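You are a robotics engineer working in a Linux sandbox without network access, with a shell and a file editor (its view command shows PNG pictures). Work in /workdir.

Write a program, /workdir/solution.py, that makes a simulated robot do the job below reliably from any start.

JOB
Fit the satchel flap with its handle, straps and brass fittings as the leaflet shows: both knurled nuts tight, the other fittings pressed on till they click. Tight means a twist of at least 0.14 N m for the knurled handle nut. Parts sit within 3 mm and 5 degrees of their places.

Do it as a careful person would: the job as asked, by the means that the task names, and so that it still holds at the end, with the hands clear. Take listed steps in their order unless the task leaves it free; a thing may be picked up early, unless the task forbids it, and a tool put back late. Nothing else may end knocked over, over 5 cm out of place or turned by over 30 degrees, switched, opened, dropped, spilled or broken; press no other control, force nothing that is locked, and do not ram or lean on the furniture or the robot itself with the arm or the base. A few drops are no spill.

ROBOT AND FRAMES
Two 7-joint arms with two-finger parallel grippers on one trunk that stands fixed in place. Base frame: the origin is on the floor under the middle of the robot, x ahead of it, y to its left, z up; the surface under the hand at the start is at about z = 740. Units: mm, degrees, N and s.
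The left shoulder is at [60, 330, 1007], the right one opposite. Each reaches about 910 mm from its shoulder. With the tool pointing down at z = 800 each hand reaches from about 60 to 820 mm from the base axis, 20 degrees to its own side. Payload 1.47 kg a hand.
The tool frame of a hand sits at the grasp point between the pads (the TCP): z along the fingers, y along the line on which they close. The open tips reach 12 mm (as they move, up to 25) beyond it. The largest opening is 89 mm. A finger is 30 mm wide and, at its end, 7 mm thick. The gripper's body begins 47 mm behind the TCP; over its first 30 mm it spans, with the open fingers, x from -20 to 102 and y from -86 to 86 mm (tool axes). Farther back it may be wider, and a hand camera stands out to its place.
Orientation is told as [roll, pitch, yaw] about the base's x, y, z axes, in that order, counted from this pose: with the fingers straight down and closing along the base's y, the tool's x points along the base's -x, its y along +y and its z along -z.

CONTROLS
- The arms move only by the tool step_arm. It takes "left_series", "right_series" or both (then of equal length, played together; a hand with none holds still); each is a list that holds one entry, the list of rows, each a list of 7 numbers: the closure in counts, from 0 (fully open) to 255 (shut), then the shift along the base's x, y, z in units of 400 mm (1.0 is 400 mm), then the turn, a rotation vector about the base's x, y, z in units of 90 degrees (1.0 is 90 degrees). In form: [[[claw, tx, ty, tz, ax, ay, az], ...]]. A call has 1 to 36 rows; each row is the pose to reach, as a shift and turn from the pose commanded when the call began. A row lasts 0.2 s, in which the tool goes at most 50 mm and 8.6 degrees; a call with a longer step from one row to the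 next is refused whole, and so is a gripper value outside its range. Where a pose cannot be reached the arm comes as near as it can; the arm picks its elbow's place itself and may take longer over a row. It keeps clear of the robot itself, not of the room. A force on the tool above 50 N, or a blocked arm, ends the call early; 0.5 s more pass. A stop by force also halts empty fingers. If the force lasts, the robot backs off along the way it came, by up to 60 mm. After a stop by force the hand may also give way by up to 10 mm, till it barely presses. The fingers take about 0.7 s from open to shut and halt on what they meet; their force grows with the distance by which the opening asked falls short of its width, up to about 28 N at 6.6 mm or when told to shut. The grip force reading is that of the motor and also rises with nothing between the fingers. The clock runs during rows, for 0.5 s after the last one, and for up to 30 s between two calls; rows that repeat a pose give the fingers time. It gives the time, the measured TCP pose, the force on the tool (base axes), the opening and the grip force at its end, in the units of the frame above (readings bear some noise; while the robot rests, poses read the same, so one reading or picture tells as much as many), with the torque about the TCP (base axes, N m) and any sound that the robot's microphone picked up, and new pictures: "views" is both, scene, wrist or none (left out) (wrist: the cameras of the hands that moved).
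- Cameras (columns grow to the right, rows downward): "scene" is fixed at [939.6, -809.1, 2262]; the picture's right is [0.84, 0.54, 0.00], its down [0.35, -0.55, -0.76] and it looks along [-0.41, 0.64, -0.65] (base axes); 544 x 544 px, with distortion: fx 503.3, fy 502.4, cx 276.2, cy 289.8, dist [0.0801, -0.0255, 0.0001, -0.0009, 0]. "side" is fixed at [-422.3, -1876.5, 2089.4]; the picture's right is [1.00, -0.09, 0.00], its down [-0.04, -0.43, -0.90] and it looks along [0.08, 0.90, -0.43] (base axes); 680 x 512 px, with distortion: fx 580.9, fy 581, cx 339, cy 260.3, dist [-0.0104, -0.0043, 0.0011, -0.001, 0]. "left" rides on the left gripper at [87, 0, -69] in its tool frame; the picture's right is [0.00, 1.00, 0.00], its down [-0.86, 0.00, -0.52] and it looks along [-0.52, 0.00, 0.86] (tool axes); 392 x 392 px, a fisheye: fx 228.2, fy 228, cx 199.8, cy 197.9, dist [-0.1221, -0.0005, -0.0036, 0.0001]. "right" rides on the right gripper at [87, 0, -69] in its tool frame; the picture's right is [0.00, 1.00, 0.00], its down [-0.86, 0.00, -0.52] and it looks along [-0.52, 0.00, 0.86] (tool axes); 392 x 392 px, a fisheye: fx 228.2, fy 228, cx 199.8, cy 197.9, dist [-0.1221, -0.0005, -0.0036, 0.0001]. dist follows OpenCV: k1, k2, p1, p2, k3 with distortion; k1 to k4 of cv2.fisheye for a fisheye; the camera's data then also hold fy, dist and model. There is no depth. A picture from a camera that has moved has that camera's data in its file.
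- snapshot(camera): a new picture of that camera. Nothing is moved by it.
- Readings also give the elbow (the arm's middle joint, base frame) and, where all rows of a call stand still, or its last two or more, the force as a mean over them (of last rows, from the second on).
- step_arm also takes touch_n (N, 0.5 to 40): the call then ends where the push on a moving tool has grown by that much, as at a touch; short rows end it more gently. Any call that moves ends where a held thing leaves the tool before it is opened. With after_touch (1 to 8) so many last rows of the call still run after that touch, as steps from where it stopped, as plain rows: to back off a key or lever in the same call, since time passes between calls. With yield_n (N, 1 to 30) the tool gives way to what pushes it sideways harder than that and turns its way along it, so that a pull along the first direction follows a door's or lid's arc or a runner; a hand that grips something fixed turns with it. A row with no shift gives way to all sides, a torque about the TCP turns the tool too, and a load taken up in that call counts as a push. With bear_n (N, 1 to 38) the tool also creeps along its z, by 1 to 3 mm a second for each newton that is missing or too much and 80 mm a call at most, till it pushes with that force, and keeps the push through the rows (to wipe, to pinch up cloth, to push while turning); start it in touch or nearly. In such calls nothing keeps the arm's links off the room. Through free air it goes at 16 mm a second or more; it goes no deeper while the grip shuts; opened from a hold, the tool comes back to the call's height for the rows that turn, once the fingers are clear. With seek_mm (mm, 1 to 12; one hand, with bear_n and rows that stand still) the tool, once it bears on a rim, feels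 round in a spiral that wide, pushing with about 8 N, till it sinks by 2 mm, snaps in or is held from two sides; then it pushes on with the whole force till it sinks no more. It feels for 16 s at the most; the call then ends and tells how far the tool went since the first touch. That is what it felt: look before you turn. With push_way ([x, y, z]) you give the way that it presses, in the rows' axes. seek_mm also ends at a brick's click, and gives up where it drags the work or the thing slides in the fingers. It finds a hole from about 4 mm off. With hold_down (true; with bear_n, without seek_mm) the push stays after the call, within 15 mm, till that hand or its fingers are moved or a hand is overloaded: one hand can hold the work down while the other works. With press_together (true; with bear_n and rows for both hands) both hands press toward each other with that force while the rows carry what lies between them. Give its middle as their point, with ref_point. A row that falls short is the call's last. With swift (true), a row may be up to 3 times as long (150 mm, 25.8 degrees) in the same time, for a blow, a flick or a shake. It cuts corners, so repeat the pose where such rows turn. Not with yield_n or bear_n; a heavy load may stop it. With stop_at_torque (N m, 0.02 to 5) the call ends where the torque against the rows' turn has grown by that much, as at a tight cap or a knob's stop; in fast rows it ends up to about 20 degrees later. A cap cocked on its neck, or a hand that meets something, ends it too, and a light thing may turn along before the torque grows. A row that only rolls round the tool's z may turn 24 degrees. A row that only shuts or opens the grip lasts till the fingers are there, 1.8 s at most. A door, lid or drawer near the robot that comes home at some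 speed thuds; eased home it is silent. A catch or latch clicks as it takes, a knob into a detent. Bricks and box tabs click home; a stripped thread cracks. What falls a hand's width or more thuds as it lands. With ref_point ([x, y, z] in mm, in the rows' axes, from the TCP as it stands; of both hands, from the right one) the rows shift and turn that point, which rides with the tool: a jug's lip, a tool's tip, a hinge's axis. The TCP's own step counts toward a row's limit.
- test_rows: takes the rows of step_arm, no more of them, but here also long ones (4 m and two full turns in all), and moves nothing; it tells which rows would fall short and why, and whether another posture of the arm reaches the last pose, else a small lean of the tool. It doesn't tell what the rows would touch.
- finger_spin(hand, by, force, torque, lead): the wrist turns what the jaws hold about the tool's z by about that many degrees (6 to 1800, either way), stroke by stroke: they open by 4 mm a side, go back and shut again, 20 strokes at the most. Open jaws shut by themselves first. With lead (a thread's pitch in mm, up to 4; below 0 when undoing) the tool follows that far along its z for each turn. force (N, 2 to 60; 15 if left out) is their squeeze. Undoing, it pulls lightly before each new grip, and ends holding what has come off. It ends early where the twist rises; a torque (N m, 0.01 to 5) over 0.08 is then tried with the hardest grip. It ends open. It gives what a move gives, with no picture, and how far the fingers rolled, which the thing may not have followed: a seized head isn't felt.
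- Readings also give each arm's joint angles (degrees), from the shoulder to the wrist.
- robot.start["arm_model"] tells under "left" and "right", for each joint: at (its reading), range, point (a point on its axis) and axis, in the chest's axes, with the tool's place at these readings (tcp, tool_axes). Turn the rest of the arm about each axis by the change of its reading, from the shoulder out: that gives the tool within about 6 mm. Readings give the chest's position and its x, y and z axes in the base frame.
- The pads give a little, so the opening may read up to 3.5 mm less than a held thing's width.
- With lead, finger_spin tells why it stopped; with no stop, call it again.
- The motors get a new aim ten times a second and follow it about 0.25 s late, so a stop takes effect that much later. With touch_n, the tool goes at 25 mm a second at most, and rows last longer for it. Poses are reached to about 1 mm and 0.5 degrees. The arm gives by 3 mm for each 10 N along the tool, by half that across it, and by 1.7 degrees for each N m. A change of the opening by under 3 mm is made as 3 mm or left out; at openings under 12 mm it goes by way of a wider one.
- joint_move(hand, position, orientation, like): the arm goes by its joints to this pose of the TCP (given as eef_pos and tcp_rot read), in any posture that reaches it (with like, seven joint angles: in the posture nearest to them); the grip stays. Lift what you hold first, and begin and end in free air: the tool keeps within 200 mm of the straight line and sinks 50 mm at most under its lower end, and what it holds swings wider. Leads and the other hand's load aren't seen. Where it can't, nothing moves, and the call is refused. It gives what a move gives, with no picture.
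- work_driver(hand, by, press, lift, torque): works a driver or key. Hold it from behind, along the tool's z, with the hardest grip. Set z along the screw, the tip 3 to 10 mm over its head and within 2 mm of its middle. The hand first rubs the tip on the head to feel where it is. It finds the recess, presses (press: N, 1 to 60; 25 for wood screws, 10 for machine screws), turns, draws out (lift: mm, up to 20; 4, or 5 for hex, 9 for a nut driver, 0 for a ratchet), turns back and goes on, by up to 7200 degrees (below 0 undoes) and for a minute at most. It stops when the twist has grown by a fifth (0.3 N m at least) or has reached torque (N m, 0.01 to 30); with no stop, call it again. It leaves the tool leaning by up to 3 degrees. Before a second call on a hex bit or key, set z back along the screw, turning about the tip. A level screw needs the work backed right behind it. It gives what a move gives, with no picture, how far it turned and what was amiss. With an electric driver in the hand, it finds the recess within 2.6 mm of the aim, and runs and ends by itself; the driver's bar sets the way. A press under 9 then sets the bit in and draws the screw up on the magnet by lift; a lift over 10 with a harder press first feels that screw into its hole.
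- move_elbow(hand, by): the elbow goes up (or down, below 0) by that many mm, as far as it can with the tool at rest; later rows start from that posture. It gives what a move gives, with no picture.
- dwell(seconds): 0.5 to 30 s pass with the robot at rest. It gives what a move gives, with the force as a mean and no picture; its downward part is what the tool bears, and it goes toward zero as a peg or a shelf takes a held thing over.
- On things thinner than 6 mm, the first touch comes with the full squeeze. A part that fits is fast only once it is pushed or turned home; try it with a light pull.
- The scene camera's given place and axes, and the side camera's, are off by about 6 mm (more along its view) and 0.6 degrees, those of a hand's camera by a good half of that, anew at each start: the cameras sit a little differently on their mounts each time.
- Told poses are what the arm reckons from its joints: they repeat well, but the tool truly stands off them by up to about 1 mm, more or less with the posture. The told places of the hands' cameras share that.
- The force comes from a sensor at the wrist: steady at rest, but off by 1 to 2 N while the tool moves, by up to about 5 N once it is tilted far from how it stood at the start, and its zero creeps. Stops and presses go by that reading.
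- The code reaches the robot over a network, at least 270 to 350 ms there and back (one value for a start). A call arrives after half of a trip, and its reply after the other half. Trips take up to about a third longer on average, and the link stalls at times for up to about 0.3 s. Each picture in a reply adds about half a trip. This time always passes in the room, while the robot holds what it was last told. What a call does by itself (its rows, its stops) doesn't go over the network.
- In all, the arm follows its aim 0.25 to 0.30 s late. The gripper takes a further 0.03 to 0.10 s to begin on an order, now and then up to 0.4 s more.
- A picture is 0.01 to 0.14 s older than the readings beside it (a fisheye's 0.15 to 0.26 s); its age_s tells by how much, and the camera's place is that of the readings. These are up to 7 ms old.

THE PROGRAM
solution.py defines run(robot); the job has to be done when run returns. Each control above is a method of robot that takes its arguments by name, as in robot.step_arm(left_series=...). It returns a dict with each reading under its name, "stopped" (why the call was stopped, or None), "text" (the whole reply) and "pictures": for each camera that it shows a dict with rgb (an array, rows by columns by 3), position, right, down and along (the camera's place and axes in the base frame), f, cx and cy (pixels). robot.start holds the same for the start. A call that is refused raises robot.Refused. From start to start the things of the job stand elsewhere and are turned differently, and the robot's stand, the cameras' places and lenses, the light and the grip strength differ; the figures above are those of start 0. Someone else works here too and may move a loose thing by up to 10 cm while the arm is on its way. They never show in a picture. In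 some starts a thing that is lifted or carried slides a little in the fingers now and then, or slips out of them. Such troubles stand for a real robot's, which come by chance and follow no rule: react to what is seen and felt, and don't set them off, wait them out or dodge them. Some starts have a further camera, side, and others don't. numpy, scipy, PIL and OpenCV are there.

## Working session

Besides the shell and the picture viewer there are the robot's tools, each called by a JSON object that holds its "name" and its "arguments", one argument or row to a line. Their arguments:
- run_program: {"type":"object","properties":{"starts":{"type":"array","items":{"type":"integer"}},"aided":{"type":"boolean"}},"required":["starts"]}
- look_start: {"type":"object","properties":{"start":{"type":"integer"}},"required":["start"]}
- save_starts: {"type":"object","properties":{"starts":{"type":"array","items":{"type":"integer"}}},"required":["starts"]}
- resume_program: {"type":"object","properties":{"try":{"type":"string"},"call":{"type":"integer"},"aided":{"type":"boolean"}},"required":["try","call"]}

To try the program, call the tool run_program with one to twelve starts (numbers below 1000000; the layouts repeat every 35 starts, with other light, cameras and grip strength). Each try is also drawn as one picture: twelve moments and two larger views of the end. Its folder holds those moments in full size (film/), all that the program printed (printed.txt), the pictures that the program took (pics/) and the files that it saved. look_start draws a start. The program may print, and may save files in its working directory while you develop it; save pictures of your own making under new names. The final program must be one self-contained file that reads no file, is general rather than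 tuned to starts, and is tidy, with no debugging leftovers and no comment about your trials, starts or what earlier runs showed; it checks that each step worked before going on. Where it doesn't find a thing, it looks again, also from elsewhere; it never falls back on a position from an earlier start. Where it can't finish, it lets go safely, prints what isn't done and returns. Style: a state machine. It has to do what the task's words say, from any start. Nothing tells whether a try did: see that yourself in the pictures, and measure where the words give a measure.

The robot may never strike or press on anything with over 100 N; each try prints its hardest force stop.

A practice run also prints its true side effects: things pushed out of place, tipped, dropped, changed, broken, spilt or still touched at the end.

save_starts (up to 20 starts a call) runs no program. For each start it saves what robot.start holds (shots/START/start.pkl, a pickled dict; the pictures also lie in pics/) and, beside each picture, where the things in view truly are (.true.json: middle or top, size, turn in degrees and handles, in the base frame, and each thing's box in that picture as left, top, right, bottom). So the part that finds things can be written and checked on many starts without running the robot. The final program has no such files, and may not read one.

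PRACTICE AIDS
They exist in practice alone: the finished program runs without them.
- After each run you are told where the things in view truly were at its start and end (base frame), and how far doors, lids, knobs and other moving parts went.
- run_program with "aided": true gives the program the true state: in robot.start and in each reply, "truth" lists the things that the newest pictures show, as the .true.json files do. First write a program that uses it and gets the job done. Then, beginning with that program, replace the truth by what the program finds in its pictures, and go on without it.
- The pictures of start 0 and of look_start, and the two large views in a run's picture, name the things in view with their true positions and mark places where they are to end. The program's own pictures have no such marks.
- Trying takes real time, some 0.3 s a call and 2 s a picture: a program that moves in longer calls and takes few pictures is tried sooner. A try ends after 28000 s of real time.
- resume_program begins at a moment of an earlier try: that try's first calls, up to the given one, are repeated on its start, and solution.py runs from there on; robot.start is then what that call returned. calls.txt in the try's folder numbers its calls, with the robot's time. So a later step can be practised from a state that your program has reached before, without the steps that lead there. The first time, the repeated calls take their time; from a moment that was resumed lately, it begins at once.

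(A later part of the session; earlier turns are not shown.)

```bash
cd /workdir; cat dev/p5_arm.py dev/p6_bench.py
```

```text
# ---------------------------------------------------------------- the arms

class Arm:
    """One arm with its gripper and camera. It keeps track of the pose last commanded."""
    SPAN = 643.0        # greatest distance from the shoulder to the wrist
    CRAMP = 130.0       # the most by which the hand may come nearer than is good for the elbow
    SPRING = 0.2        # how far the hand gives outward for each newton that it presses down with
    SWING = 164.0       # greatest angle between the camera's side and the way out from the shoulder

    def __init__(self, robot, hand):
        self.robot, self.hand, self.reply = robot, hand, robot.start
        self.side = -1 if hand == 'left' else 1
        self.shoulder = np.array(robot.start['chest position']) + (60, -330 * self.side, 0)
        self.hub = np.array([540.0, -200 * self.side, 1030, 15 * self.side, 0, 0])
        self.parking = np.array([520.0, 400, 1030, 9, 0, 0] if hand == 'left' else [330.0, -640, 1060, -49, 0, 0])
        self.closure, self.mount, self.clicks, self.stuck = 0.0, np.zeros(6), 0, False
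        self.balance = white_balance(robot.start['pictures'][hand]['rgb'])
        self.take_stock()

    def read(self, name):
        return np.array(self.reply[f'{self.hand}_{name}'], float)

    @property
    def axes(self):
        return Rotation.from_euler('xyz', self.read('tcp_rot'), degrees=True).as_matrix() * (-1, 1, -1)

    @property
    def stance(self):
        _, y, z = self.axes.T
        ahead = unit(np.cross(UP, y))
        return self.unwound(np.r_[self.read('eef_pos'), bearing(ahead), np.degrees(np.arcsin([z @ ahead, -y[2]]))])

    @property
    def opening(self):
        return float(self.read('gripper_width'))

    def take_stock(self):
        self.aim, self.aim_axes, self.samples = self.read('eef_pos'), self.axes, 1

    def outward(self, point):
        return bearing(np.asarray(point, float)[..., :3] - self.shoulder)

    def unwound(self, stance):
        """The same stance, its facing counted so that the wrist need not pass its limit."""
        stance = np.array(stance, float)
        stance[..., 3] = self.outward(stance) + wrap(stance[..., 3] - self.outward(stance))
        return stance

    def wrist(self, stances):
        """The wrist's places, counted from the shoulder."""
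        return np.asarray(stances)[..., :3] - 247 * tool_axes(stances)[..., 2] - self.shoulder

    def slack(self, stances):
        """By how much the arm could reach farther; below zero where it cannot take the stance."""
        link = self.wrist(stances)
        axial = (link * tool_axes(stances)[..., 2]).sum(-1)
        radial = np.sqrt(np.maximum((link * link).sum(-1) - axial ** 2, 0))
        return self.SPAN - np.hypot(radial - 76, axial)

    def cramp(self, stances):
        """By how much the hand is nearer than where the elbow begins to stick out behind the robot's flank."""
        link = self.wrist(stances)
        fold = np.interp(-self.side * bearing(link), (-30, 0, 25), (415, 460, 505))
        return np.clip(fold - np.hypot(apart(link, (0, 0)) + 51, link[..., 2] - 293), 0, None)

    def winding(self, stances):
        return np.abs(wrap(stances[..., 3] - self.outward(stances)))

    def bend(self, stances):
        """By what angle the fingers point below the forearm's line. Near zero the wrist swings wildly."""
        link, span = self.wrist(stances), self.SPAN - np.maximum(self.slack(stances), 0)
        dip = 0.21 - np.arcsin(unit(link)[..., 2]) + np.arccos(np.clip((span ** 2 + 30221) / (690 * span), -1, 1))
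        below = -heading(bearing(link)) * np.sin(dip)[..., None] - UP * np.cos(dip)[..., None]
        return np.degrees(np.arcsin((tool_axes(stances)[..., 2] * below).sum(-1)))

    def strain(self, stances):
        """How awkward it is for the arm to take the stances from above; NEVER where it cannot."""
        above, bend, winding = drawn_back(stances, 60), self.bend(stances), self.winding(stances)
        slack, cramp = np.minimum(self.slack(stances) - 3, self.slack(above)), self.cramp(above)
        able = (slack > 1) & (cramp < self.CRAMP) & (winding < self.SWING)
        able &= bend > np.where(np.abs(stances[..., 4:]).max(-1) > 56, 10, -15)
        strain = np.clip(12 - slack, 0, None) + 0.3 * cramp + 1.2 * np.clip(22 - bend, 0, None) + (winding / 80) ** 4
        return np.where(able, strain, NEVER)

    def within_reach(self, stances, spare=1.0, cramp=np.inf):
        """The stances, moved toward the shoulder or away from it as far as it takes to reach them."""
        stances = np.array(stances, float)
        for _ in range(4):
            shift = np.minimum(self.slack(stances) - spare, 0) + np.maximum(self.cramp(stances) - cramp, 0)
            stances[..., :3] += heading(self.outward(stances)) * shift[..., None]
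        return stances

    def spread(self, stances, step, swing=8.0):
        """The way through the stances, cut into steps no longer than given."""
        stances, way = self.unwound(stances), []
        for a, b in zip(stances, stances[1:]):
            count = max(np.linalg.norm((b - a)[:3]) / step, np.linalg.norm((b - a)[3:]) / swing, 1)
            way.append(np.linspace(a, b, int(np.ceil(count)) + 1)[1:])
        return np.vstack(way)

    def rows_to(self, stances):
        return np.hstack([stances[:, :3] - self.aim, rotvec_of(tool_axes(stances) @ self.aim_axes.T)])

    def series(self, rows):
        rows = [[self.closure] + [float(v) for v in np.r_[row[:3] / 400, row[3:] / 90]] for row in rows]
        return {self.hand + '_series': [rows]}

    def send(self, rows, **options):
        """Plays rows of shifts and turns from the commanded pose; tells why they were stopped, if so."""
        self.reply = self.robot.step_arm(**self.series(rows), **options)
        self.aim, self.aim_axes = self.aim + rows[-1][:3], turn(rows[-1][3:]) @ self.aim_axes
        miss = self.read('eef_pos') - self.aim
        if self.reply['stopped'] or 'bear_n' in options or np.linalg.norm(miss) > 4:
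            self.take_stock()
        elif np.linalg.norm(self.read('ft_force')) < 2.5 and np.abs(rows[-1]).max() > 1.5:
            self.samples += 1
            self.aim = self.aim + miss / self.samples
            self.aim_axes = turn(rotvec_of(self.axes @ self.aim_axes.T) / self.samples) @ self.aim_axes
        self.clicks += any(line.startswith('heard') and ('snap' in line or 'click' in line)
                           for line in self.reply['text'].splitlines())
        if 'left the tool' in (self.reply['stopped'] or ''):
            raise Trouble('the part slipped out of the fingers')
        return self.reply['stopped']

    def follow(self, stances, step=40.0, swing=8.0, rest=0, **options):
        """Goes through the stances; tells why it was stopped on the way, if so."""
        way = self.spread(np.vstack([self.stance, stances]), step, swing)
        way = np.vstack([way] + [way[-1:]] * rest)
        parts = np.array_split(way, int(np.ceil(len(way) / min(170 // swing, 36))))
        for part in parts:
            asked = {name: value for name, value in options.items() if name != 'views' or part is parts[-1]}
            if self.send(self.rows_to(part), **asked):
                break
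        return self.reply['stopped']

    def can_follow(self, stances):
        """Asks the robot whether it can go through the stances."""
        way = stances[np.linspace(0, len(stances) - 1, 12).round().astype(int)]
        reply = self.robot.test_rows(**self.series(self.rows_to(way)))
        note('  test', {k: v for k, v in reply.items() if k in ('text', 'stopped')}, list(reply))
        return True

    def go(self, stances, **options):
        """Goes through the stances, and makes sure that it got there."""
        goal = np.atleast_2d(stances)[-1]
        for way in (stances, goal):
            if self.follow(way, **options):
                raise Trouble(self.reply['stopped'])
            miss = self.stance - self.unwound(goal)
            if np.linalg.norm(miss[:3]) < 2 and np.abs(miss[3:]).max() < 2:
                return
            self.take_stock()
        self.stuck = True
        raise Trouble(f'the {self.hand} arm fell short of its aim')

    def spin(self, angle, per_row, **options):
        """Turns about the fingers, anticlockwise seen from above; tells why it was stopped, if so."""
        angles = np.linspace(0, angle, int(np.ceil(abs(angle) / per_row)) + 1)[1:, None]
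        return self.send(np.hstack([np.zeros((len(angles), 3)), -angles * self.aim_axes[:, 2]]), **options)

    def ask_opening(self, width):
        self.closure = float(np.clip(255 * (1 - width / 89), 0, 255))

    def grip(self, width):
        self.ask_opening(width)
        self.send(np.zeros((1, 6)))

    def bear(self, force, before):
        """Goes from pushing down with one force to another. The arm gives outward under a load,
        so it draws inward by as much."""
        inward = -self.SPRING * (force - before) * heading(self.outward(self.stance))
        self.send(np.tile(np.r_[inward, 0, 0, 0], (5, 1)), bear_n=force, push_way=[0, 0, -1])
        note('  bear', force, self.stance.round(1), self.read('ft_force'), self.clicks)

    def feel_for_hole(self):
        self.send(np.zeros((6, 6)), bear_n=8, seek_mm=4, push_way=[0, 0, -1])

    @property
    def leaning(self):
        """Whether the elbow has wandered from its posture, which leans it away from the robot's flank."""
        way = self.outward(self.stance)
        swivel = -self.side * (self.read('joint angles')[2] + 0.17 * (self.stance[3] - way) + 0.45 * way)
        return not -28 < swivel < 6

    def straighten(self, stance):
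        """Goes by the joints to an upright stance in free air, with the elbow above the hand."""
        way = float(self.outward(stance))
        self.reply = self.robot.joint_move(
            hand=self.hand, position=[float(v) for v in stance[:3]], orientation=[0, 0, float(wrap(stance[3] + 180))],
            like=[self.side * (way - 6), 4, self.side * 6, 102, 0, 74, -self.side * float(wrap(stance[3] - way))])
        self.stuck = False
        self.take_stock()
        if self.reply['stopped']:
            raise Trouble(self.reply['stopped'])

    def view(self):
        """The picture of the last reply, or a new one."""
        if self.hand not in self.reply.get('pictures', {}):
            self.reply = {**self.reply, **self.robot.snapshot(camera=self.hand)}
        return View(self.reply['pictures'][self.hand], self)


# ---------------------------------------------------------------- the bench

class Thing:
    """A loose part, with the pose in which it was last seen or left. A stray one may not lie flat."""

    def __init__(self, shape, pose, score=1.0):
        self.shape, self.pose, self.score, self.stray = shape, np.array(pose, float), score, False


@functools.cache
def tool_points(opening):
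    """Points all over the hand, its camera and the wrist, in the tool's axes."""
    knuckles = 42 + opening / 2
    bulky = [((-20, 20), (-knuckles, knuckles), (-77, -47)), ((-30, 30), (-62, 62), (-150, -60)),
             ((30, 104), (-18, 18), (-90, -50)), ((-50, -30), (-25, 25), (-105, -62))]
    points = [box_points(box, 4 if box[2][0] > -20 else 9) for box in finger_boxes(opening)]
    points += [box_points(box, 14) for box in bulky] + [box_points(((-45, 45), (-45, 45), (-290, -150)), 30)]
    return np.vstack(points)


def underside(shape):
    return box_points((*zip(shape.corners.min(0), shape.corners.max(0)), (0, 0)), 4)


class Bench:
    """What stands on the bench, and where."""
    CELL = 2.0
    CLUTTER = 45.0      # height allowed for what is seen but not known
    FLOOR = 20.0        # height that an empty hand allows everywhere for low things that may have been moved
    ON_FLAP = 7.0       # height at which parts that have strayed onto the flap are looked for

    def __init__(self, flap):
        self.flap, self.leaflets, self.racks = flap, [], []
        self.loose, self.fitted, self.suspects = [], [], []
        self.low, self.high = flap[:2] - (400, 720), flap[:2] + (420, 520)
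        self.points = grid(self.low, self.high, self.CELL, TABLE)
        self.slopes = self.clutter = self.inside = self.mat = np.zeros(self.points.shape[:2], np.float32)

    def at(self, chart, points):
        cells = np.rint((points[..., :2] - self.low) / self.CELL).astype(int)
        return chart[np.clip(cells[..., 0], 0, chart.shape[0] - 1), np.clip(cells[..., 1], 0, chart.shape[1] - 1)]

    def pose_of(self, place):
        return compose(self.flap, np.array(place.pose, float))

    def standing(self, without=None):
        """Shapes and poses of all the known things but the leaflets."""
        return ([(FLAP, self.flap)] + [(RACK, pose) for pose in self.racks]
                + [(place.shape, self.pose_of(place)) for place in self.fitted]
                + [(thing.shape, thing.pose) for thing in self.loose if thing is not without])

    def heights(self, margin, without=None):
        """A chart of heights above the table, everything widened by margin."""
        chart = self.clutter * self.CLUTTER
        tops = [(pose[2] + high - TABLE, carry(pose, level(outline)))
                for shape, pose in self.standing(without) for outline, high in shape.bulk]
        for high, outline in sorted(tops, key=lambda top: top[0]):
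            cells = np.rint((outline[:, 1::-1] - self.low[::-1]) / self.CELL * 8).astype(np.int32)
            cv2.fillConvexPoly(chart, cells, float(high), shift=3)
        return cv2.dilate(chart, disc(margin / self.CELL))

    def headroom(self, chart, stances, in_tool):
        """For each stance, how far points that ride with the tool stay above a chart."""
        points = stances[:, None, :3] + in_tool @ np.swapaxes(tool_axes(stances), 1, 2)
        return (points[..., 2] - TABLE - self.at(chart, points)).min(1)

    def shade(self, view):
        """Leaves the leaflets, and what they hide, out of a picture."""
        across, up = np.linspace(-214, 214, 11), np.linspace(-2, LEAFLET_SIZE[1] + 4, 9)
        for leaflet in self.leaflets:
            face = carry(leaflet, on_leaflet(across[:, None], up))
            for i, j in np.ndindex(len(across) - 1, len(up) - 1):
                view.hide(face[i:i + 2, j:j + 2].reshape(-1, 3))
        return view

    def find_leaflets(self, views):
        poses = spot(views, LEAFLET, self.flap[:2] + (0, -1000), self.flap[:2] + (340, 250), TABLE, 4,
                     yaws=np.arange(-24, 25, 2.0))
        self.leaflets = [pose for pose in poses if colour_scores(views, LEAFLET, pose[None])[0] > 0.8]
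        self.slopes = np.full(self.slopes.shape, -100.0, np.float32)
        for leaflet in self.leaflets:
            depth, across, _ = np.moveaxis(local(leaflet, self.points), -1, 0)
            face = np.minimum((depth + 12) * np.tan(np.radians(LEAFLET_SLOPE)), LEAFLET.height + 10)
            self.slopes = np.maximum(self.slopes, np.where(LEAFLET.covers(leaflet, self.points, 12), face, -100))

    def find_top(self, views):
        """Charts the distance from the bench's front edge, and its bare mats; tells where other things show."""
        wood = top_view(views, 'wood', self.points)[..., 0] > 0.5
        grey, light = cv2.split(top_view(views, 'mat', self.points))
        front = median_filter(wood.argmax(0), 401, mode='reflect')
        self.inside = self.CELL * (np.arange(len(wood))[:, None] - front)
        self.mat = (grey > 0.5) & (self.inside > 0)
        self.mat &= np.abs(light - np.median(light[self.mat])) < 0.4
        return ~self.mat & ~wood & (self.inside > 8) & np.any([view.sees(self.points) for view in views], 0)

    def unfitted(self, view, colour):
        """A picture without the fitted parts of a colour, which could be taken for loose ones."""
        view = copy.copy(view)
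        view.clear = view.clear.copy()
        for place in self.fitted:
            for outline, high in place.shape.bulk if place.shape.colour == colour else ():
                wider = level(outline + 2.5 * unit(outline - outline.mean(0)))
                view.hide(carry(self.pose_of(place), np.vstack([wider, wider + high * UP])))
        return view

    def may_lie(self, shape, points):
        """Whether a part may lie at these points of the table's, the flap's or the racks' height."""
        rise = points[..., 2] - TABLE
        borne = np.where(rise == self.ON_FLAP, FLAP.covers(self.flap, points, 5),
                         ~FLAP.covers(self.flap, points, -5) & ((rise == 0) | (shape in RACKED)))
        return borne & (self.at(self.inside, points) > 0.25 * shape.radius - 9)

    def search(self, views, shape, low, high, most):
        """Things of this shape that show within a patch of the bench."""
        views = [self.unfitted(view, shape.colour) for view in views]
        patches = [(low, high, TABLE + rise) for rise in (0, RACK.height)[:1 + (shape in RACKED)]]
        patches.append((np.maximum(low[:2], self.flap[:2] - 180), np.minimum(high[:2], self.flap[:2] + 180),
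                        TABLE + self.ON_FLAP))
        found = [judge(views, shape, pose) for patch in patches if (patch[1] - patch[0])[:2].min() > 20
                 for pose in spot(views, shape, *patch, most, functools.partial(self.may_lie, shape))]
        return [Thing(shape, pose, score) for score, pose in found if score > shape.sure]

    def credit(self, views, match):
        """How far a match is to be believed."""
        shape, pose = match.shape, match.pose
        seen = np.any([view.sees(carry(pose, shape.probes[:, 0])) for view in views], 0).mean()
        racked = pose[2] > TABLE + 10 and (not self.racks or any(RACK.covers(rack, pose, 30) for rack in self.racks))
        return match.score * seen + 0.08 * racked - 0.2 * any(apart(pose, suspect) < 25 for suspect in self.suspects)

    def clashes(self, match, without=None):
        return any(thing.shape.covers(thing.pose, match.pose, 3) for thing in self.loose if thing is not without)

    def recognise(self, view, thing):
        """Takes a part's pose from a picture, where it was or within a hand's breadth; tells whether it showed."""
        before = thing.pose
        score, pose = judge([self.unfitted(view, thing.shape.colour)], thing.shape, before)
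        found = [Thing(thing.shape, pose, score)] * int(score > thing.shape.sure)
        for shape in postures(thing.shape) if score < thing.shape.sure + 0.2 or thing.stray else ():
            found += self.search([view], shape, before - 140, before + 140, 10)
        found = [match for match in found if not self.clashes(match, thing)]
        note('  seen', [(match.shape.tip, match.pose.round().tolist(), round(match.score, 2)) for match in found[:5]] if len(found) > 1 else '')
        if found:
            match = max(found, key=functools.partial(self.credit, [view]))
            thing.shape, thing.pose = match.shape, match.pose
            thing.pose[3] = before[3] + (wrap(match.pose[3] - before[3], match.shape.period) if match.shape.period else 0)
            thing.stray |= thing.pose[2] == TABLE + self.ON_FLAP
        return bool(found)

    def find_parts(self, views, places):
        """Lists the parts for these places afresh, and charts what else lies about."""
        strange, self.loose = self.find_top(views), []
        for shape in LARGEST_FIRST:
            wanted = sum(place.shape is shape for place in places)
            found = self.search(views, shape, self.low + 60, self.high - 60, 3 + 5 * wanted) if wanted else []
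            for match in sorted(found, key=functools.partial(self.credit, views), reverse=True):
                if wanted and not self.clashes(match):
                    match.stray = match.pose[2] == TABLE + self.ON_FLAP
                    self.loose.append(match)
                    wanted -= 1
        self.racks = self.racks or [np.r_[thing.pose[:2], TABLE, thing.pose[3]] for thing in self.loose
                                    if thing.pose[2] > TABLE + 10]
        self.clutter = np.zeros_like(self.clutter)
        strange &= (self.heights(16) == 0) & (self.slopes < 0)
        self.clutter = np.float32(cv2.morphologyEx(np.uint8(strange), cv2.MORPH_OPEN, disc(3)))
```

```bash
cd /workdir; cat dev/p7_plan.py
```

```text
# ---------------------------------------------------------------- planning

# How the fingers take a part: side is the tool's facing less the part's yaw, shift how far off its grip.
Grasp = namedtuple('Grasp', 'side pitch shift roll', defaults=(0.0, 0.0, 0.0))
# What an arm does with a part: it brings it to the pose goal. That is its place, or else a spot on a bare mat,
# and then ferry is the grasp in which the part is left there.
Move = namedtuple('Move', 'cost arm grasp goal ferry')


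def holding(shape, poses, grasp):
    """The stances in which the fingers hold a part; pitched fingers hold it near their lower corner."""
    poses = np.asarray(poses, float)
    facing, way = poses[..., 3] + shape.grip[3] + grasp.side, 1 if grasp.pitch >= 0 else -1
    behind = way * np.interp(abs(grasp.pitch), (0, 10, 20, 45, 55), (15, 7, 3.5, 0, -1)) - grasp.shift
    corner = carry(poses, shape.grip[:3]) - behind * heading(facing)
    return stance_for(corner, (-15 * way, 0, tip_reach(shape.width)), facing, grasp.pitch, grasp.roll)


def tumbles(shape):
    """Pairs of grasps, for taking a tipped part and for leaving it, that turn it by a quarter toward upright."""
    if shape.upright is HANDLE:
        return [(Grasp(side, roll=-12 * way), Grasp(side, roll=66 * way)) for side, way in ((0, 1), (180, -1))]
    if shape.tip == 180:
        return [(Grasp(side, 58), Grasp(side, -32)) for side in shape.sides]
    return [(Grasp(side, 0, 8), Grasp(side, 60)) for side in range(0, 360, shape.period)]


def open_for(shape):
    return round(shape.width + 12)


def turned(pose, angles):
    return pose + np.outer(angles, (0, 0, 0, 1))


class Planner:
    """Finds grasps and ways for one part, among the things now on the bench. After setbacks it varies its choice."""
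    EASY = 30.0     # cost of a stance that is still comfortable
    DETOURS = [np.zeros(6)] + [np.r_[length * heading(way), 0, 0, 0]
                               for length in (45, 100, 170, 250) for way in range(0, 360, 45)]

    def __init__(self, bench, thing=None, setbacks=0):
        self.bench, self.thing, self.setbacks = bench, thing, setbacks
        self.bare, self.tight, self.wide = (bench.heights(margin, thing) for margin in (0, 2, 8))

    @property
    def perched(self):
        """Whether the part has strayed onto something, and so may lie aslant."""
        thing = self.thing
        return thing.stray and self.bench.at(self.tight, carry(thing.pose, underside(thing.shape))).any()

    def cost(self, arm, stances, opening):
        """How awkward the stances are; NEVER for those that the arm cannot take."""
        costs = arm.strain(stances)
        able = costs < NEVER
        tight, wide, leaflets = (self.bench.headroom(chart, stances[able], tool_points(opening))
                                 for chart in (self.tight, self.wide, self.bench.slopes))
        costs[able] += (NEVER * (leaflets < 0) + 15 * np.clip(-tight, 0, 20) + np.clip(-wide, 0, 15)
                        + np.clip(25 - leaflets, 0, None))
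        return costs

    def taking(self, grasp):
        """The stances for taking the part where it lies. Around a stray one the fingers go as deep as they can."""
        shape, pose = self.thing.shape, self.thing.pose
        if not self.thing.stray:
            return holding(shape, pose, grasp)
        stances = np.atleast_2d(holding(shape, np.r_[pose[:2], TABLE, pose[3]], grasp))
        room = np.min([self.bench.headroom(self.bare, stances, tool_points(opening))
                       for opening in (round(shape.width) + 3, open_for(shape))], 0)
        return raised(stances, np.clip(0.5 - room, 0, None)).reshape(np.shape(grasp.side) + (6,))

    def takings(self, arm, grasp):
        """The grasp from each of its sides, with its cost. A stray part is best taken where nothing else
        stands high under the fingers or between them."""
        shape, pose, grasp = self.thing.shape, self.thing.pose, grasp._replace(side=np.atleast_1d(grasp.side))
        stances = self.taking(grasp)
        costs = self.cost(arm, stances, open_for(shape)) + 5 * abs(grasp.shift) / shape.span
        costs += 8 * self.setbacks * np.random.default_rng(self.setbacks + round(abs(grasp.shift))).random(len(costs))
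        if self.thing.stray:
            gap = box_points(((-15, 15), (-shape.width / 2, shape.width / 2), (tip_reach(shape.width),) * 2), 2)
            lowest = holding(shape, np.r_[pose[:2], TABLE, pose[3]], grasp)
            under = carry(pose, shape.grip[:3]) + grasp.shift * (shape in LEATHER) * heading(stances[:, 3])
            costs += 3 * np.clip(-self.bench.headroom(self.tight, stances, gap), 0, None)
            costs += 10 * np.clip(stances[:, 2] - lowest[:, 2] - self.bench.at(self.bare, under), 0, None)
        return [(cost, grasp._replace(side=side)) for cost, side in zip(costs, grasp.side)]

    def move(self, arms, target):
        """What is best done next with the part, or None."""
        if self.thing.shape.tip:
            return self.tumble(arms, target) or self.ferry(arms, target)
        direct = self.direct(arms[0], target)
        return direct if direct and not self.perched else self.ferry(arms, target) or direct

    def direct(self, arm, target):
        """The best way to take the part straight to its place, or None."""
        shape, moves = self.thing.shape, []
        goals = turned(target, np.arange(0, 360, shape.period or 15))
        for pitch in (0, 5, 10) if shape in LEATHER else (0, 15, 20) if shape is CAP else (0,):
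            for taking, grasp in sorted(self.takings(arm, Grasp(shape.sides, pitch)))[:2]:
                costs = self.cost(arm, holding(shape, goals, grasp), open_for(shape) - 4)
                moves.append(Move(taking + costs.min() + pitch, arm, grasp, goals[costs.argmin()], None))
        best = min(moves, key=lambda move: move.cost)
        return best if best.cost < NEVER else None

    def ferry(self, arms, target):
        """The best way to bring the part to a bare spot within the first arm's reach, or None."""
        shape = self.thing.shape
        grasps = [Grasp(shape.sides, pitch) for pitch in (0, 10, 20, 28, 35, 42, 49, 55)]
        if self.thing.stray:
            grasps += [Grasp(shape.sides, 0, share * shape.span) for share in np.linspace(-1, 1, 8)]
        return self.first_possible(arms, target, NEVER, [
            (cost + 1.5 * grasp.pitch + 12 * rank, rank, grasp, grasp) for rank, arm in enumerate(arms)
            for sides in grasps for cost, grasp in self.takings(arm, sides)])

    def tumble(self, arms, target):
        """The best way to turn a tipped part toward upright and leave it on a bare spot, or None."""
        return self.first_possible(arms, target, 2 * self.EASY, [
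            (self.takings(arms[0], grasp)[0][0], 0, grasp, leaving) for grasp, leaving in tumbles(self.thing.shape)])

    def first_possible(self, arms, target, limit, options):
        for cost, rank, grasp, leaving in sorted(options)[:8]:
            goal = self.free_spot(arms[rank], grasp, leaving, arms[0], target) if cost < limit else None
            if goal is not None:
                return Move(cost, arms[rank], grasp, goal, leaving)
        return None

    def free_spot(self, arm, grasp, leaving, fitter, target):
        """A pose on a bare mat in which arm can leave the part, for fitter to go on with it; or None."""
        bench, shape = self.bench, self.thing.shape
        taken = np.float32(cv2.dilate(np.uint8(~bench.mat | (self.wide > 0)), disc(2)))
        spots = bench.points[::7, ::7][taken[::7, ::7] == 0]
        length, breadth = 18 if leaving == grasp else 30, shape.width / 2 + 16
        fingers = carry(shape.grip, box_points(((-length, length), (-breadth, breadth), (0, 0)), 6))
        footprint, options = np.vstack([underside(shape), fingers]), []
        for yaw in np.arange(0, 360, 20.0):
            poses = np.column_stack([spots, np.full(len(spots), yaw)])
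            stances, next_stances = holding(shape, poses, leaving), holding(shape, poses, Grasp(0))
            costs = (apart(poses, self.thing.pose) + 0.3 * arm.winding(stances) + 10 * arm.strain(stances)
                     + 10 * fitter.cramp(raised(next_stances, 60)))
            able = (costs < NEVER) & (arm.slack(stances) > 15) & (fitter.slack(next_stances) > 25)
            able[able] = bench.at(taken, carry(poses[able], footprint)).max(1) == 0
            options += [(costs[k], poses[k], stances[k]) for k in np.flatnonzero(able)]
        later = copy.copy(self)
        for _, pose, stance in sorted(options, key=lambda option: option[0])[8 * self.setbacks:][:1200:4]:
            later.thing = Thing(shape, pose)
            if self.cost(arm, raised(stance, 8 * (leaving != grasp))[None], open_for(shape))[0] < self.EASY and (
                    leaving != grasp or later.can_go_on(fitter, target)):
                return pose
        return None

    def can_go_on(self, arm, target):
        if self.thing.shape.tip:
            return any(self.takings(arm, grasp)[0][0] < self.EASY for grasp, _ in tumbles(self.thing.shape))
        return self.direct(arm, target) is not None

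    def room_under(self, arm, load):
        """How far the hand can sink before its fingers touch, or a load that lay flat."""
        points = tool_points(int(np.ceil(arm.opening)))
        points = points if self.thing.stray else np.vstack([points, load])
        return self.bench.headroom(self.bare, arm.stance[None], points)[0]

    def stroke(self, arm, target):
        """The widest run of facings, from high to low, through which the fingers can turn a nut."""
        facings = arm.outward(target) + np.arange(150, -151, -5.0)
        stances = holding(NUT, target, Grasp(facings - target[3]))
        free = self.bench.headroom(self.bench.slopes, stances, tool_points(open_for(NUT))) > 4
        runs = np.split(np.arange(len(free)), np.flatnonzero(np.diff(free)) + 1)
        run = max((run for run in runs if free[run[0]]), key=len, default=[0])
        run = run[max(0, len(run) // 2 - 17):][:35]
        return facings[run[0]], facings[run[-1]]

    def route(self, arm, goal, load=None):
        """A way to the goal, or to a stance above it, on which hand and load clear everything. A load, given by
        its points in the tool's axes, goes slowly, low and round things, so that it would not fall far."""
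        bench, start, body = self.bench, arm.stance, tool_points(int(np.ceil(arm.opening)))
        if load is None:
            chart, clearance, pace = np.maximum(bench.heights(5), bench.FLOOR), 15, 3
        else:
            chart, clearance, pace = bench.heights(8, self.thing), 4 + self.thing.shape.radius / 50, 2
            body = np.vstack([body, load])
        chart = np.maximum(chart, bench.slopes)

        def lifted(way, points):
            return way[:, 2] + np.clip(clearance - bench.headroom(chart, way, points), 0, None)

        def laid_out(detours, points):
            way = np.vstack([start, arm.spread([start, start + detours[0], goal + detours[1], goal], 10, 2.6)])
            way = arm.within_reach(way, cramp=cramp)
            for _ in range(2):
                way[:, 2] = maximum_filter1d(lifted(way, points), 7)
                way = arm.within_reach(way, cramp=cramp)
            return way

        def effort(detours):
            way = laid_out(detours, body[::5])
            total = len(way) + np.abs(np.diff(np.r_[start[2], way[:, 2], goal[2]])).sum() / 5
            if load is not None:
                middles = way[:, :3] + tool_axes(way) @ load.mean(0)
                total += (((middles[:, 2] - TABLE - self.thing.shape.height / 2) / 10) ** 2).sum()
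                total += np.clip(20 + self.thing.shape.radius / 3 - bench.at(bench.inside, middles), 0, None).sum()
            return total

        end = arm.within_reach(np.r_[goal[:2], lifted(goal[None], body), goal[3:]])
        cramp, detours = max(arm.cramp(start), arm.cramp(end)), (self.DETOURS[0],) * 2
        if load is not None or laid_out(detours, body)[:, 2].max() > max(start[2], end[2]) + 40:
            detours = min(zip(self.DETOURS, self.DETOURS), key=effort)
            detours = min(itertools.product(detours[:1], self.DETOURS), key=effort)
            detours = min(itertools.product(self.DETOURS, detours[1:]), key=effort)
        way = laid_out(detours, body)
        return np.vstack([way[:1], way[:1], way[pace::pace], way[-1:], end])
```

```bash
cd /workdir; cat dev/p8_job.py
```

```text
# ---------------------------------------------------------------- the job

class State(enum.Enum):
    PREPARE = enum.auto()
    SURVEY = enum.auto()
    CALIBRATE = enum.auto()
    LIST_PARTS = enum.auto()
    DRAW_FLAP = enum.auto()
    CHOOSE = enum.auto()
    SEARCH = enum.auto()
    APPROACH = enum.auto()
    PICK = enum.auto()
    SET_DOWN = enum.auto()
    ALIGN = enum.auto()
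    SEAT = enum.auto()
    SCREW = enum.auto()
    SNAP = enum.auto()
    VERIFY = enum.auto()
    RECOVER = enum.auto()
    FINISH = enum.auto()
    END = enum.auto()


class Job:
    """The state machine: each state is a method that returns the next state."""
    PATIENCE = 11       # setbacks allowed for one step
    NUT_REACH = 704.0   # greatest distance from the shoulder at which a nut can be turned
    NUT_TORQUE = 0.2    # N m; well above the 0.14 that is asked

    def __init__(self, robot):
        self.robot = robot
        self.left, self.right = Arm(robot, 'left'), Arm(robot, 'right')
        self.arm, self.bench, self.views = self.left, None, []
        self.todo, self.setbacks = list(PLACES), 0
        self.thing, self.move, self.stroke = None, None, None
        self.hold = None        # the held part's pose, counted from the tool
        self.load = None        # points of the held part, in the tool's axes
        self.seated = False     # whether the part has gone onto its posts
        self.fast = False       # whether it has clicked or got tight
        self.flap_moved = False

    def run(self):
        state = State.PREPARE
        while state is not State.END:
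            try:
                state = getattr(self, state.name.lower())()
            except (Trouble, self.robot.Refused) as trouble:
                print(f'{state.name.lower()}: {trouble}')
                self.setbacks += 1
                state = State.END if state is State.FINISH else State.RECOVER
        for place in self.todo:
            print(f'not done: {place.shape.name}')

    # ---- steps that several states share

    @property
    def place(self):
        return self.todo[0]

    @property
    def target(self):
        return self.bench.pose_of(self.place)

    def planner(self):
        return Planner(self.bench, self.thing, self.setbacks)

    def travel(self, goal, **options):
        way = self.planner().route(self.arm, goal, self.load) if self.bench else goal[None]
        self.arm.can_follow(way)
        self.arm.go(way, **options)

    def look(self, stance):
        self.travel(stance, rest=2, views='wrist')
        return self.bench.shade(self.arm.view()) if self.bench else self.arm.view()

    def overhead(self, point, z=1040.0):
        """A stance from which the camera looks down on a point. It keeps the wrist well ahead of the shoulder,
        the more so at the robot's flank, so that the elbow stays tucked in."""
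        arm, point = self.arm, np.r_[point[:2], TABLE]
        way, distance = arm.outward(point), apart(point, arm.shoulder)
        wrist = max(np.interp(-arm.side * way, (-30, 0, 20), (430, 510, 550)), distance - 157)
        pitch = np.interp(distance - wrist, (-138, 157), (0, 30))
        radius = wrist + 247 * np.sin(np.radians(pitch))
        return arm.within_reach(np.r_[(arm.shoulder + radius * heading(way))[:2], z, way, pitch, 0], 5)

    def use(self, arm):
        """Puts the other arm out of the way, and mends the posture of this one."""
        if arm is not self.arm:
            self.retire(self.arm.parking)
            self.arm = arm
            arm.straighten(arm.hub)
        elif arm.leaning or arm.stuck:
            self.retire(arm.hub)

    def retire(self, stance):
        """Brings the hand up into free air, and from there to a stance in a good posture."""
        self.arm.follow(self.planner().route(self.arm, self.arm.hub) if self.bench else self.arm.hub)
        self.arm.straighten(stance)

    def find_flap(self):
        """The flap's rough pose, from pictures taken with an empty hand, clear of the tallest things."""
        self.use(self.left)
        self.left.ask_opening(89)
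        points, found = [(560, 270), (680, 300), (480, 100), (640, 500)], []
        if self.bench:
            points.insert(0, self.bench.flap)
            self.travel(self.overhead(self.bench.flap))
        for point in points:
            self.left.go(self.overhead(point), rest=2, views='wrist')
            views = [self.left.view()]
            found += [judge(views, FLAP, pose) for pose in spot(views, FLAP, (200, -200), (1000, 700), TABLE, 3)]
            score, flap = max(found, key=lambda match: match[0], default=(0, None))
            if score > FLAP.sure + 0.1:
                break
        if score < FLAP.sure:
            raise Trouble('the flap is not to be seen')
        self.flap_moved = False
        return flap

    def watch_flap(self, stance):
        """Takes the flap's exact pose from a close picture, and returns the picture."""
        view = self.look(stance)
        flap, _, agreeing = fit_stitches([view], self.bench.flap, (2, 2, 0.3, 0.5))
        note('  flap', flap.round(1), agreeing)
        self.flap_moved = agreeing < 18
        if self.flap_moved:
            raise Trouble('the flap is not where it was')
        self.bench.flap = np.r_[flap[:2], TABLE, flap[3]]
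        return view

    def close_on(self, shape, stance, leeway=2.5):
        """Feels down to a stance and shuts the fingers on a part."""
        arm = self.arm
        if arm.follow([raised(stance, 24), stance], step=5, touch_n=4):
            if arm.stance[2] > stance[2] + leeway:
                raise Trouble(f'the fingers met something above the {shape.name}')
            arm.go(raised(arm.stance, 1.2))
        arm.grip(shape.width - 8 if shape in LEATHER else 0)
        note('  grip', arm.opening, (arm.stance - arm.unwound(stance)).round(1))
        if abs(arm.opening - shape.width) > min(leeway, 6):
            raise Trouble(f'the fingers did not close on the {shape.name}')

    def stance_holding(self, pose):
        """The stance that brings the held part to a pose."""
        facing = pose[3] - self.hold[3]
        return np.r_[pose[:3] - carry((0, 0, 0, facing), self.hold[:3]), facing, self.move.grasp.pitch, 0]

    def held_pose(self):
        return compose(self.arm.stance[:4], self.hold)

    def release(self, gap=8):
        self.thing.pose, self.hold, self.load = self.held_pose(), None, None
        self.arm.grip(self.thing.shape.width + gap)

    # ---- getting to know the bench

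    def prepare(self):
        self.right.straighten(self.right.parking)
        self.left.straighten(self.left.hub)
        return State.SURVEY

    def survey(self):
        self.thing = None
        flap = self.find_flap()
        self.bench = self.bench or Bench(flap)
        self.bench.flap, self.views = flap, [self.left.view()]
        elsewhere = 45 * heading(130 * self.setbacks)[:2] * (self.setbacks > 0)
        for offset in ((30, 300), (-130, 170), (50, 30), (50, -230), (50, -460), (-170, -460), (-170, -220)):
            self.left.go(self.overhead(flap[:2] + offset + elsewhere), rest=2, views='wrist')
            self.views.append(self.left.view())
        self.bench.find_leaflets(self.views)
        if not self.bench.leaflets:
            raise Trouble('the leaflet is not to be seen')
        return State.CALIBRATE

    def calibrate(self):
        """Finds how the camera sits on its mount, from the flap's stitches. The left one sees them from
        four sides and so gives the flap's pose too; the right one goes by that pose."""
        arm, flap = self.arm, self.bench.flap
        way = arm.outward(flap)
        if arm is self.left:
            stances = [np.r_[flap[:2] - 25 * heading(way)[:2], z, way + swing, pitch, 0]
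                       for swing, z, pitch in ((0, 900, 25), (-110, 835, 0), (0, 835, 0), (110, 835, 0))]
        else:
            pitch = np.interp(apart(flap, arm.shoulder), (600, 850), (15, 45))
            stances = [np.r_[flap[:2] - 25 * heading(way)[:2], 880, way, pitch, 0]]
        views = [self.look(arm.within_reach(stance, 5, 0)) for stance in stances]
        doubt = (8, 8, 0.5, 2) if arm is self.left else (0.3, 0.3, 0.2, 0.1)
        flap, mount, agreeing = fit_stitches(views, flap, doubt, arm.mount, (10, 6, 3, 2))
        note('  mount', mount.round(2), flap.round(1), agreeing)
        if agreeing < 50 * len(views):
            raise Trouble("the flap's stitches do not show")
        self.bench.flap, arm.mount = np.r_[flap[:2], TABLE, flap[3]], mount
        return State.LIST_PARTS if arm is self.left else State.APPROACH

    def list_parts(self):
        for view in self.views:
            view.remount(self.left.mount)
        self.bench.find_leaflets(self.views)
        self.bench.find_parts([self.bench.shade(view) for view in self.views], self.todo)
        return State.CHOOSE

    def beyond_reach(self):
        """By how much the flap lies too far off for the nuts that are still to be turned."""
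        return max([apart(self.bench.pose_of(place), self.left.shoulder) - self.NUT_REACH
                    for place in self.todo if place.shape is NUT], default=0)

    def draw_flap(self):
        """Draws the flap nearer by the two pins in its middle."""
        arm, bench = self.left, self.bench
        self.use(arm)
        grasp = min(map(Grasp, FLAP.sides), key=lambda grasp: arm.winding(holding(FLAP, bench.flap, grasp)))
        arm.ask_opening(open_for(FLAP))
        self.watch_flap(drawn_back(holding(FLAP, bench.flap, grasp), 60))
        self.close_on(FLAP, holding(FLAP, bench.flap, grasp))
        bench.flap = bench.flap - (1.1 * self.beyond_reach() + 4, 0, 0, 0)
        arm.go(np.r_[holding(FLAP, bench.flap, grasp)[:2], arm.stance[2:]], step=5)
        arm.grip(open_for(FLAP))
        self.watch_flap(drawn_back(arm.stance, 60))
        return State.CHOOSE

    # ---- fetching a part

    def choose(self):
        self.thing, self.seated, self.fast = None, False, False
        if not self.todo:
            return State.FINISH
        if self.beyond_reach() > 2:
            return State.DRAW_FLAP
        things = [thing for thing in self.bench.loose if thing.shape.upright is self.place.shape]
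        if not things:
            raise Trouble(f'no {self.place.shape.name} is to be seen')
        self.thing = min(things, key=lambda thing: (not thing.stray, apart(thing.pose, self.left.shoulder)))
        return State.APPROACH

    def search(self):
        """Looks from higher up, and from either side, for a part that is not where it was."""
        self.use(self.left)
        self.left.ask_opening(89)
        for offset in ((0, 0), (-40, -110), (40, 110)):
            if self.bench.recognise(self.look(self.overhead(self.thing.pose[:2] + offset, 930)), self.thing):
                return State.APPROACH
        return State.SURVEY

    def approach(self):
        """Plans how to take the part, and looks at it from just above that grasp."""
        thing, arms = self.thing, (self.left, self.right)
        for _ in range(4):
            planner, before = self.planner(), copy.copy(thing)
            self.move = planner.move(arms, self.target)
            if not self.move:
                raise Trouble(f'the {thing.shape.name} is out of reach')
            self.use(self.move.arm)
            if not self.arm.mount.any():
                return State.CALIBRATE
            self.arm.ask_opening(open_for(thing.shape))
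            if not self.bench.recognise(self.look(drawn_back(planner.taking(self.move.grasp), 60)), thing):
                raise Trouble(f'the {thing.shape.name} is not where it was')
            if thing.shape is before.shape and np.abs(thing.pose - before.pose).max() < (4 if planner.perched else 9):
                return State.PICK
        raise Trouble(f'the {thing.shape.name} does not stay where it is seen')

    def pick(self):
        arm, thing, grasp = self.arm, self.thing, self.move.grasp
        self.close_on(thing.shape, self.planner().taking(grasp), 25 if thing.stray and self.move.ferry else 2.5)
        pose = np.r_[thing.pose[:2], TABLE if thing.stray else thing.pose[2], thing.pose[3]]
        self.hold = relative(arm.stance, pose) * (1, 0, 1, 0) - (0, 0, 0, grasp.side + thing.shape.grip[3])
        self.load = (carry(self.held_pose(), underside(thing.shape)) - arm.stance[:3]) @ arm.axes
        if thing.shape.tip:
            self.load = np.vstack([self.load, self.load + thing.shape.height * UP @ arm.axes])
        return State.SET_DOWN if self.move.ferry else State.ALIGN

    def set_down(self):
        """Leaves the part on a bare spot. A tipped one is turned on the way, and topples the rest by itself."""
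        arm, thing, move = self.arm, self.thing, self.move
        tumbled = move.ferry != move.grasp
        self.travel(holding(thing.shape, move.goal, move.ferry) if tumbled else self.stance_holding(move.goal))
        arm.follow(raised(arm.stance, -4 - self.planner().room_under(arm, self.load)), step=3, touch_n=3.5)
        note('  down', arm.stance.round(1), arm.read('ft_force'))
        self.release(12)
        thing.pose[2], thing.stray = move.goal[2], tumbled
        arm.go(arm.within_reach(drawn_back(raised(arm.stance, 15), 15)), step=10)
        return State.SURVEY if self.flap_moved else State.SEARCH if tumbled else State.APPROACH

    # ---- fitting a part

    def goal(self):
        """The part's place, turned as the plan has it."""
        target, period = self.target, self.thing.shape.period
        return np.r_[target[:3], target[3] + np.round((self.move.goal[3] - target[3]) / period) * period
                     if period else self.move.goal[3]]

    def gap(self):
        """How far the held part is above its place."""
        return self.held_pose()[2] - self.target[2]

    def align(self):
        """Carries the part over its place, and sees where the flap is and how the part sits in the fingers."""
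        arm, shape = self.arm, self.thing.shape
        if shape is NUT:
            self.stroke = self.planner().stroke(arm, self.target)
            self.move.goal[3] = self.stroke[0] + self.hold[3]
        view = self.watch_flap(self.stance_holding(self.goal()))
        seen, score = fit_edges([view], shape, self.held_pose(), (5, 1, 0, 1))
        slide = relative(arm.stance, seen) - self.hold
        note('held', shape.name, np.r_[slide[:3], wrap(slide[3])].round(2), round(score, 2))
        if abs(slide[0]) > 4.5 or score < 0.3:
            raise Trouble(f'the {shape.name} has slid in the fingers')
        self.hold = self.hold + np.r_[slide[:3], wrap(slide[3])]
        return State.SEAT

    def seat(self):
        """Lowers the part onto its posts; where it perches on their tips, feels for them."""
        arm, shape, stance = self.arm, self.thing.shape, self.stance_holding(self.goal())
        tips = self.place.posts - self.place.pose[2]
        perched = tips - (4 if shape in LEATHER else 0.5 if shape is NUT else 2)
        clicks = arm.clicks
        arm.go(np.r_[stance[:2], arm.stance[2], stance[3:]])
        arm.follow([raised(stance, tips + 4), raised(stance, -1.5)], step=2.5, touch_n=5 if shape in LEATHER else 3)
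        note('lower', (arm.stance - arm.unwound(stance)).round(1), arm.read('ft_force'))
        if self.gap() > perched:
            arm.feel_for_hole()
            note('seek', (arm.stance - arm.unwound(stance)).round(1), arm.read('ft_force'))
        self.fast = arm.clicks > clicks
        self.seated = self.fast or self.gap() < perched
        if not self.seated:
            raise Trouble(f'the {shape.name} does not go on its posts')
        if shape in LEATHER:
            self.release()
        return State.VERIFY if shape in LEATHER else State.SCREW if shape is NUT else State.SNAP

    def screw(self):
        """Runs the nut down, stroke by stroke, and tightens it slowly once it binds."""
        arm, (high, low), pose = self.arm, self.stroke, self.held_pose()
        arm.follow(list(map(self.stance_holding, turned(pose, np.linspace(0, low - high, 24)))), stop_at_torque=0.14)
        lowest = np.r_[pose[:2], holding(NUT, self.target, Grasp(0))[2], high, 0, 0]
        turns, binds, self.hold = 0.0, False, np.r_[0, 0, self.hold[2:]]
        while not self.fast:
            turns += max(high - arm.stance[3], 30) / 360
            note('stroke', round(turns, 2), arm.read('ft_force'), arm.read('wrist_torque'), arm.stance.round(1), bool(binds))
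            if turns > 11:
                raise Trouble('the nut does not get tight')
            arm.grip(NUT.width + 8)
            arm.spin(high - arm.stance[3], 23)
            arm.go(raised(lowest, max(7 - 1.1 * turns, 0)))
            arm.grip(0)
            if abs(arm.opening - NUT.width) > 2.5:
                raise Trouble('the nut has come off its post')
            if binds:
                self.fast = 'torque' in (arm.spin(max(low - high, -105), 3, stop_at_torque=self.NUT_TORQUE) or '')
                note('tight', self.fast, arm.read('wrist_torque'), round(high - arm.stance[3]))
            binds = not binds and arm.spin(low - high, 20, stop_at_torque=0.08)
        self.release()
        return State.VERIFY

    def snap(self):
        """Presses with rising force till the part clicks, and eases off before letting go."""
        arm, load, clicks = self.arm, 0, self.arm.clicks
        for force in (14, 22, 30) if self.setbacks else (7, 14, 21):
            if not self.fast:
                arm.bear(force, load)
                load, self.fast = force, arm.clicks > clicks
        arm.bear(1, load)
        note('press', self.fast, round(self.gap(), 1))
        self.release()
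        self.fast |= arm.clicks > clicks
        if not self.fast:
            raise Trouble(f'the {self.thing.shape.name} did not click')
        return State.VERIFY

    def verify(self):
        """Looks whether the part sits at its place. One that does but is not yet fast is taken hold of again."""
        arm, thing, shape = self.arm, self.thing, self.thing.shape
        arm.go(raised(arm.stance, 25), step=8)
        arm.ask_opening(open_for(shape) + 10)
        view = self.watch_flap(drawn_back(holding(shape, self.goal(), self.move.grasp), 60))
        seen, score = fit_edges([view], shape, self.goal(), (5, 5, 0, 5))
        note('verify', shape.name, relative(self.goal(), seen).round(1), round(score, 2))
        if not self.fast and (score < 0.3 or np.abs(relative(self.goal(), seen)).max() > 2.8):
            self.seated = False
            raise Trouble(f'the {shape.name} does not sit at its place')
        if not self.fast and shape not in LEATHER:
            arm.ask_opening(shape.width + 8)
            self.close_on(shape, raised(holding(shape, self.goal(), self.move.grasp), 1.5), 4)
            self.hold = relative(arm.stance, self.goal()) * (1, 0, 1, 0) - (0, 0, 0, self.move.grasp.side)
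            return State.SCREW if shape is NUT else State.SNAP
        self.bench.loose.remove(thing)
        self.bench.fitted.append(self.todo.pop(0))
        self.setbacks = 0
        return State.CHOOSE

    # ---- setbacks, and the end

    def recover(self):
        """Gets the hand clear, and decides how to go on."""
        arm, thing = self.arm, self.thing
        if self.setbacks > self.PATIENCE + 2 * (self.hold is not None):
            return State.FINISH
        if self.hold is None:
            arm.grip(min(arm.opening + 8, 89))
        elif self.seated:
            self.release()
        else:
            arm.grip(0)
            if abs(arm.opening - thing.shape.width) > 4:
                self.release()
        arm.follow(arm.within_reach(raised(arm.stance, 25)), step=8)
        if thing is None:
            return State.SURVEY
        if self.seated:
            if self.flap_moved:
                self.bench.flap = self.find_flap()
            return State.VERIFY
        thing.stray = True
        if self.hold is not None:
            goal = self.planner().free_spot(arm, self.move.grasp, self.move.grasp, self.left, self.target)
            self.move = self.move._replace(goal=thing.pose if goal is None else goal, ferry=self.move.grasp)
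            return State.SET_DOWN
        if self.setbacks % 4 and not self.flap_moved:
            return State.SEARCH
        self.bench.suspects.append(thing.pose)
        return State.SURVEY

    def finish(self):
        """Lets go of what is still held, low over what lies under it, and takes the hand away."""
        if self.hold is not None:
            self.arm.follow(raised(self.arm.stance, TABLE - self.held_pose()[2]), step=4, touch_n=3.5)
            self.release()
        if self.arm.opening < 60:
            self.arm.grip(self.arm.opening + 8)
        self.retire(self.arm.parking)
        return State.END


def run(robot):
    Job(robot).run()
```

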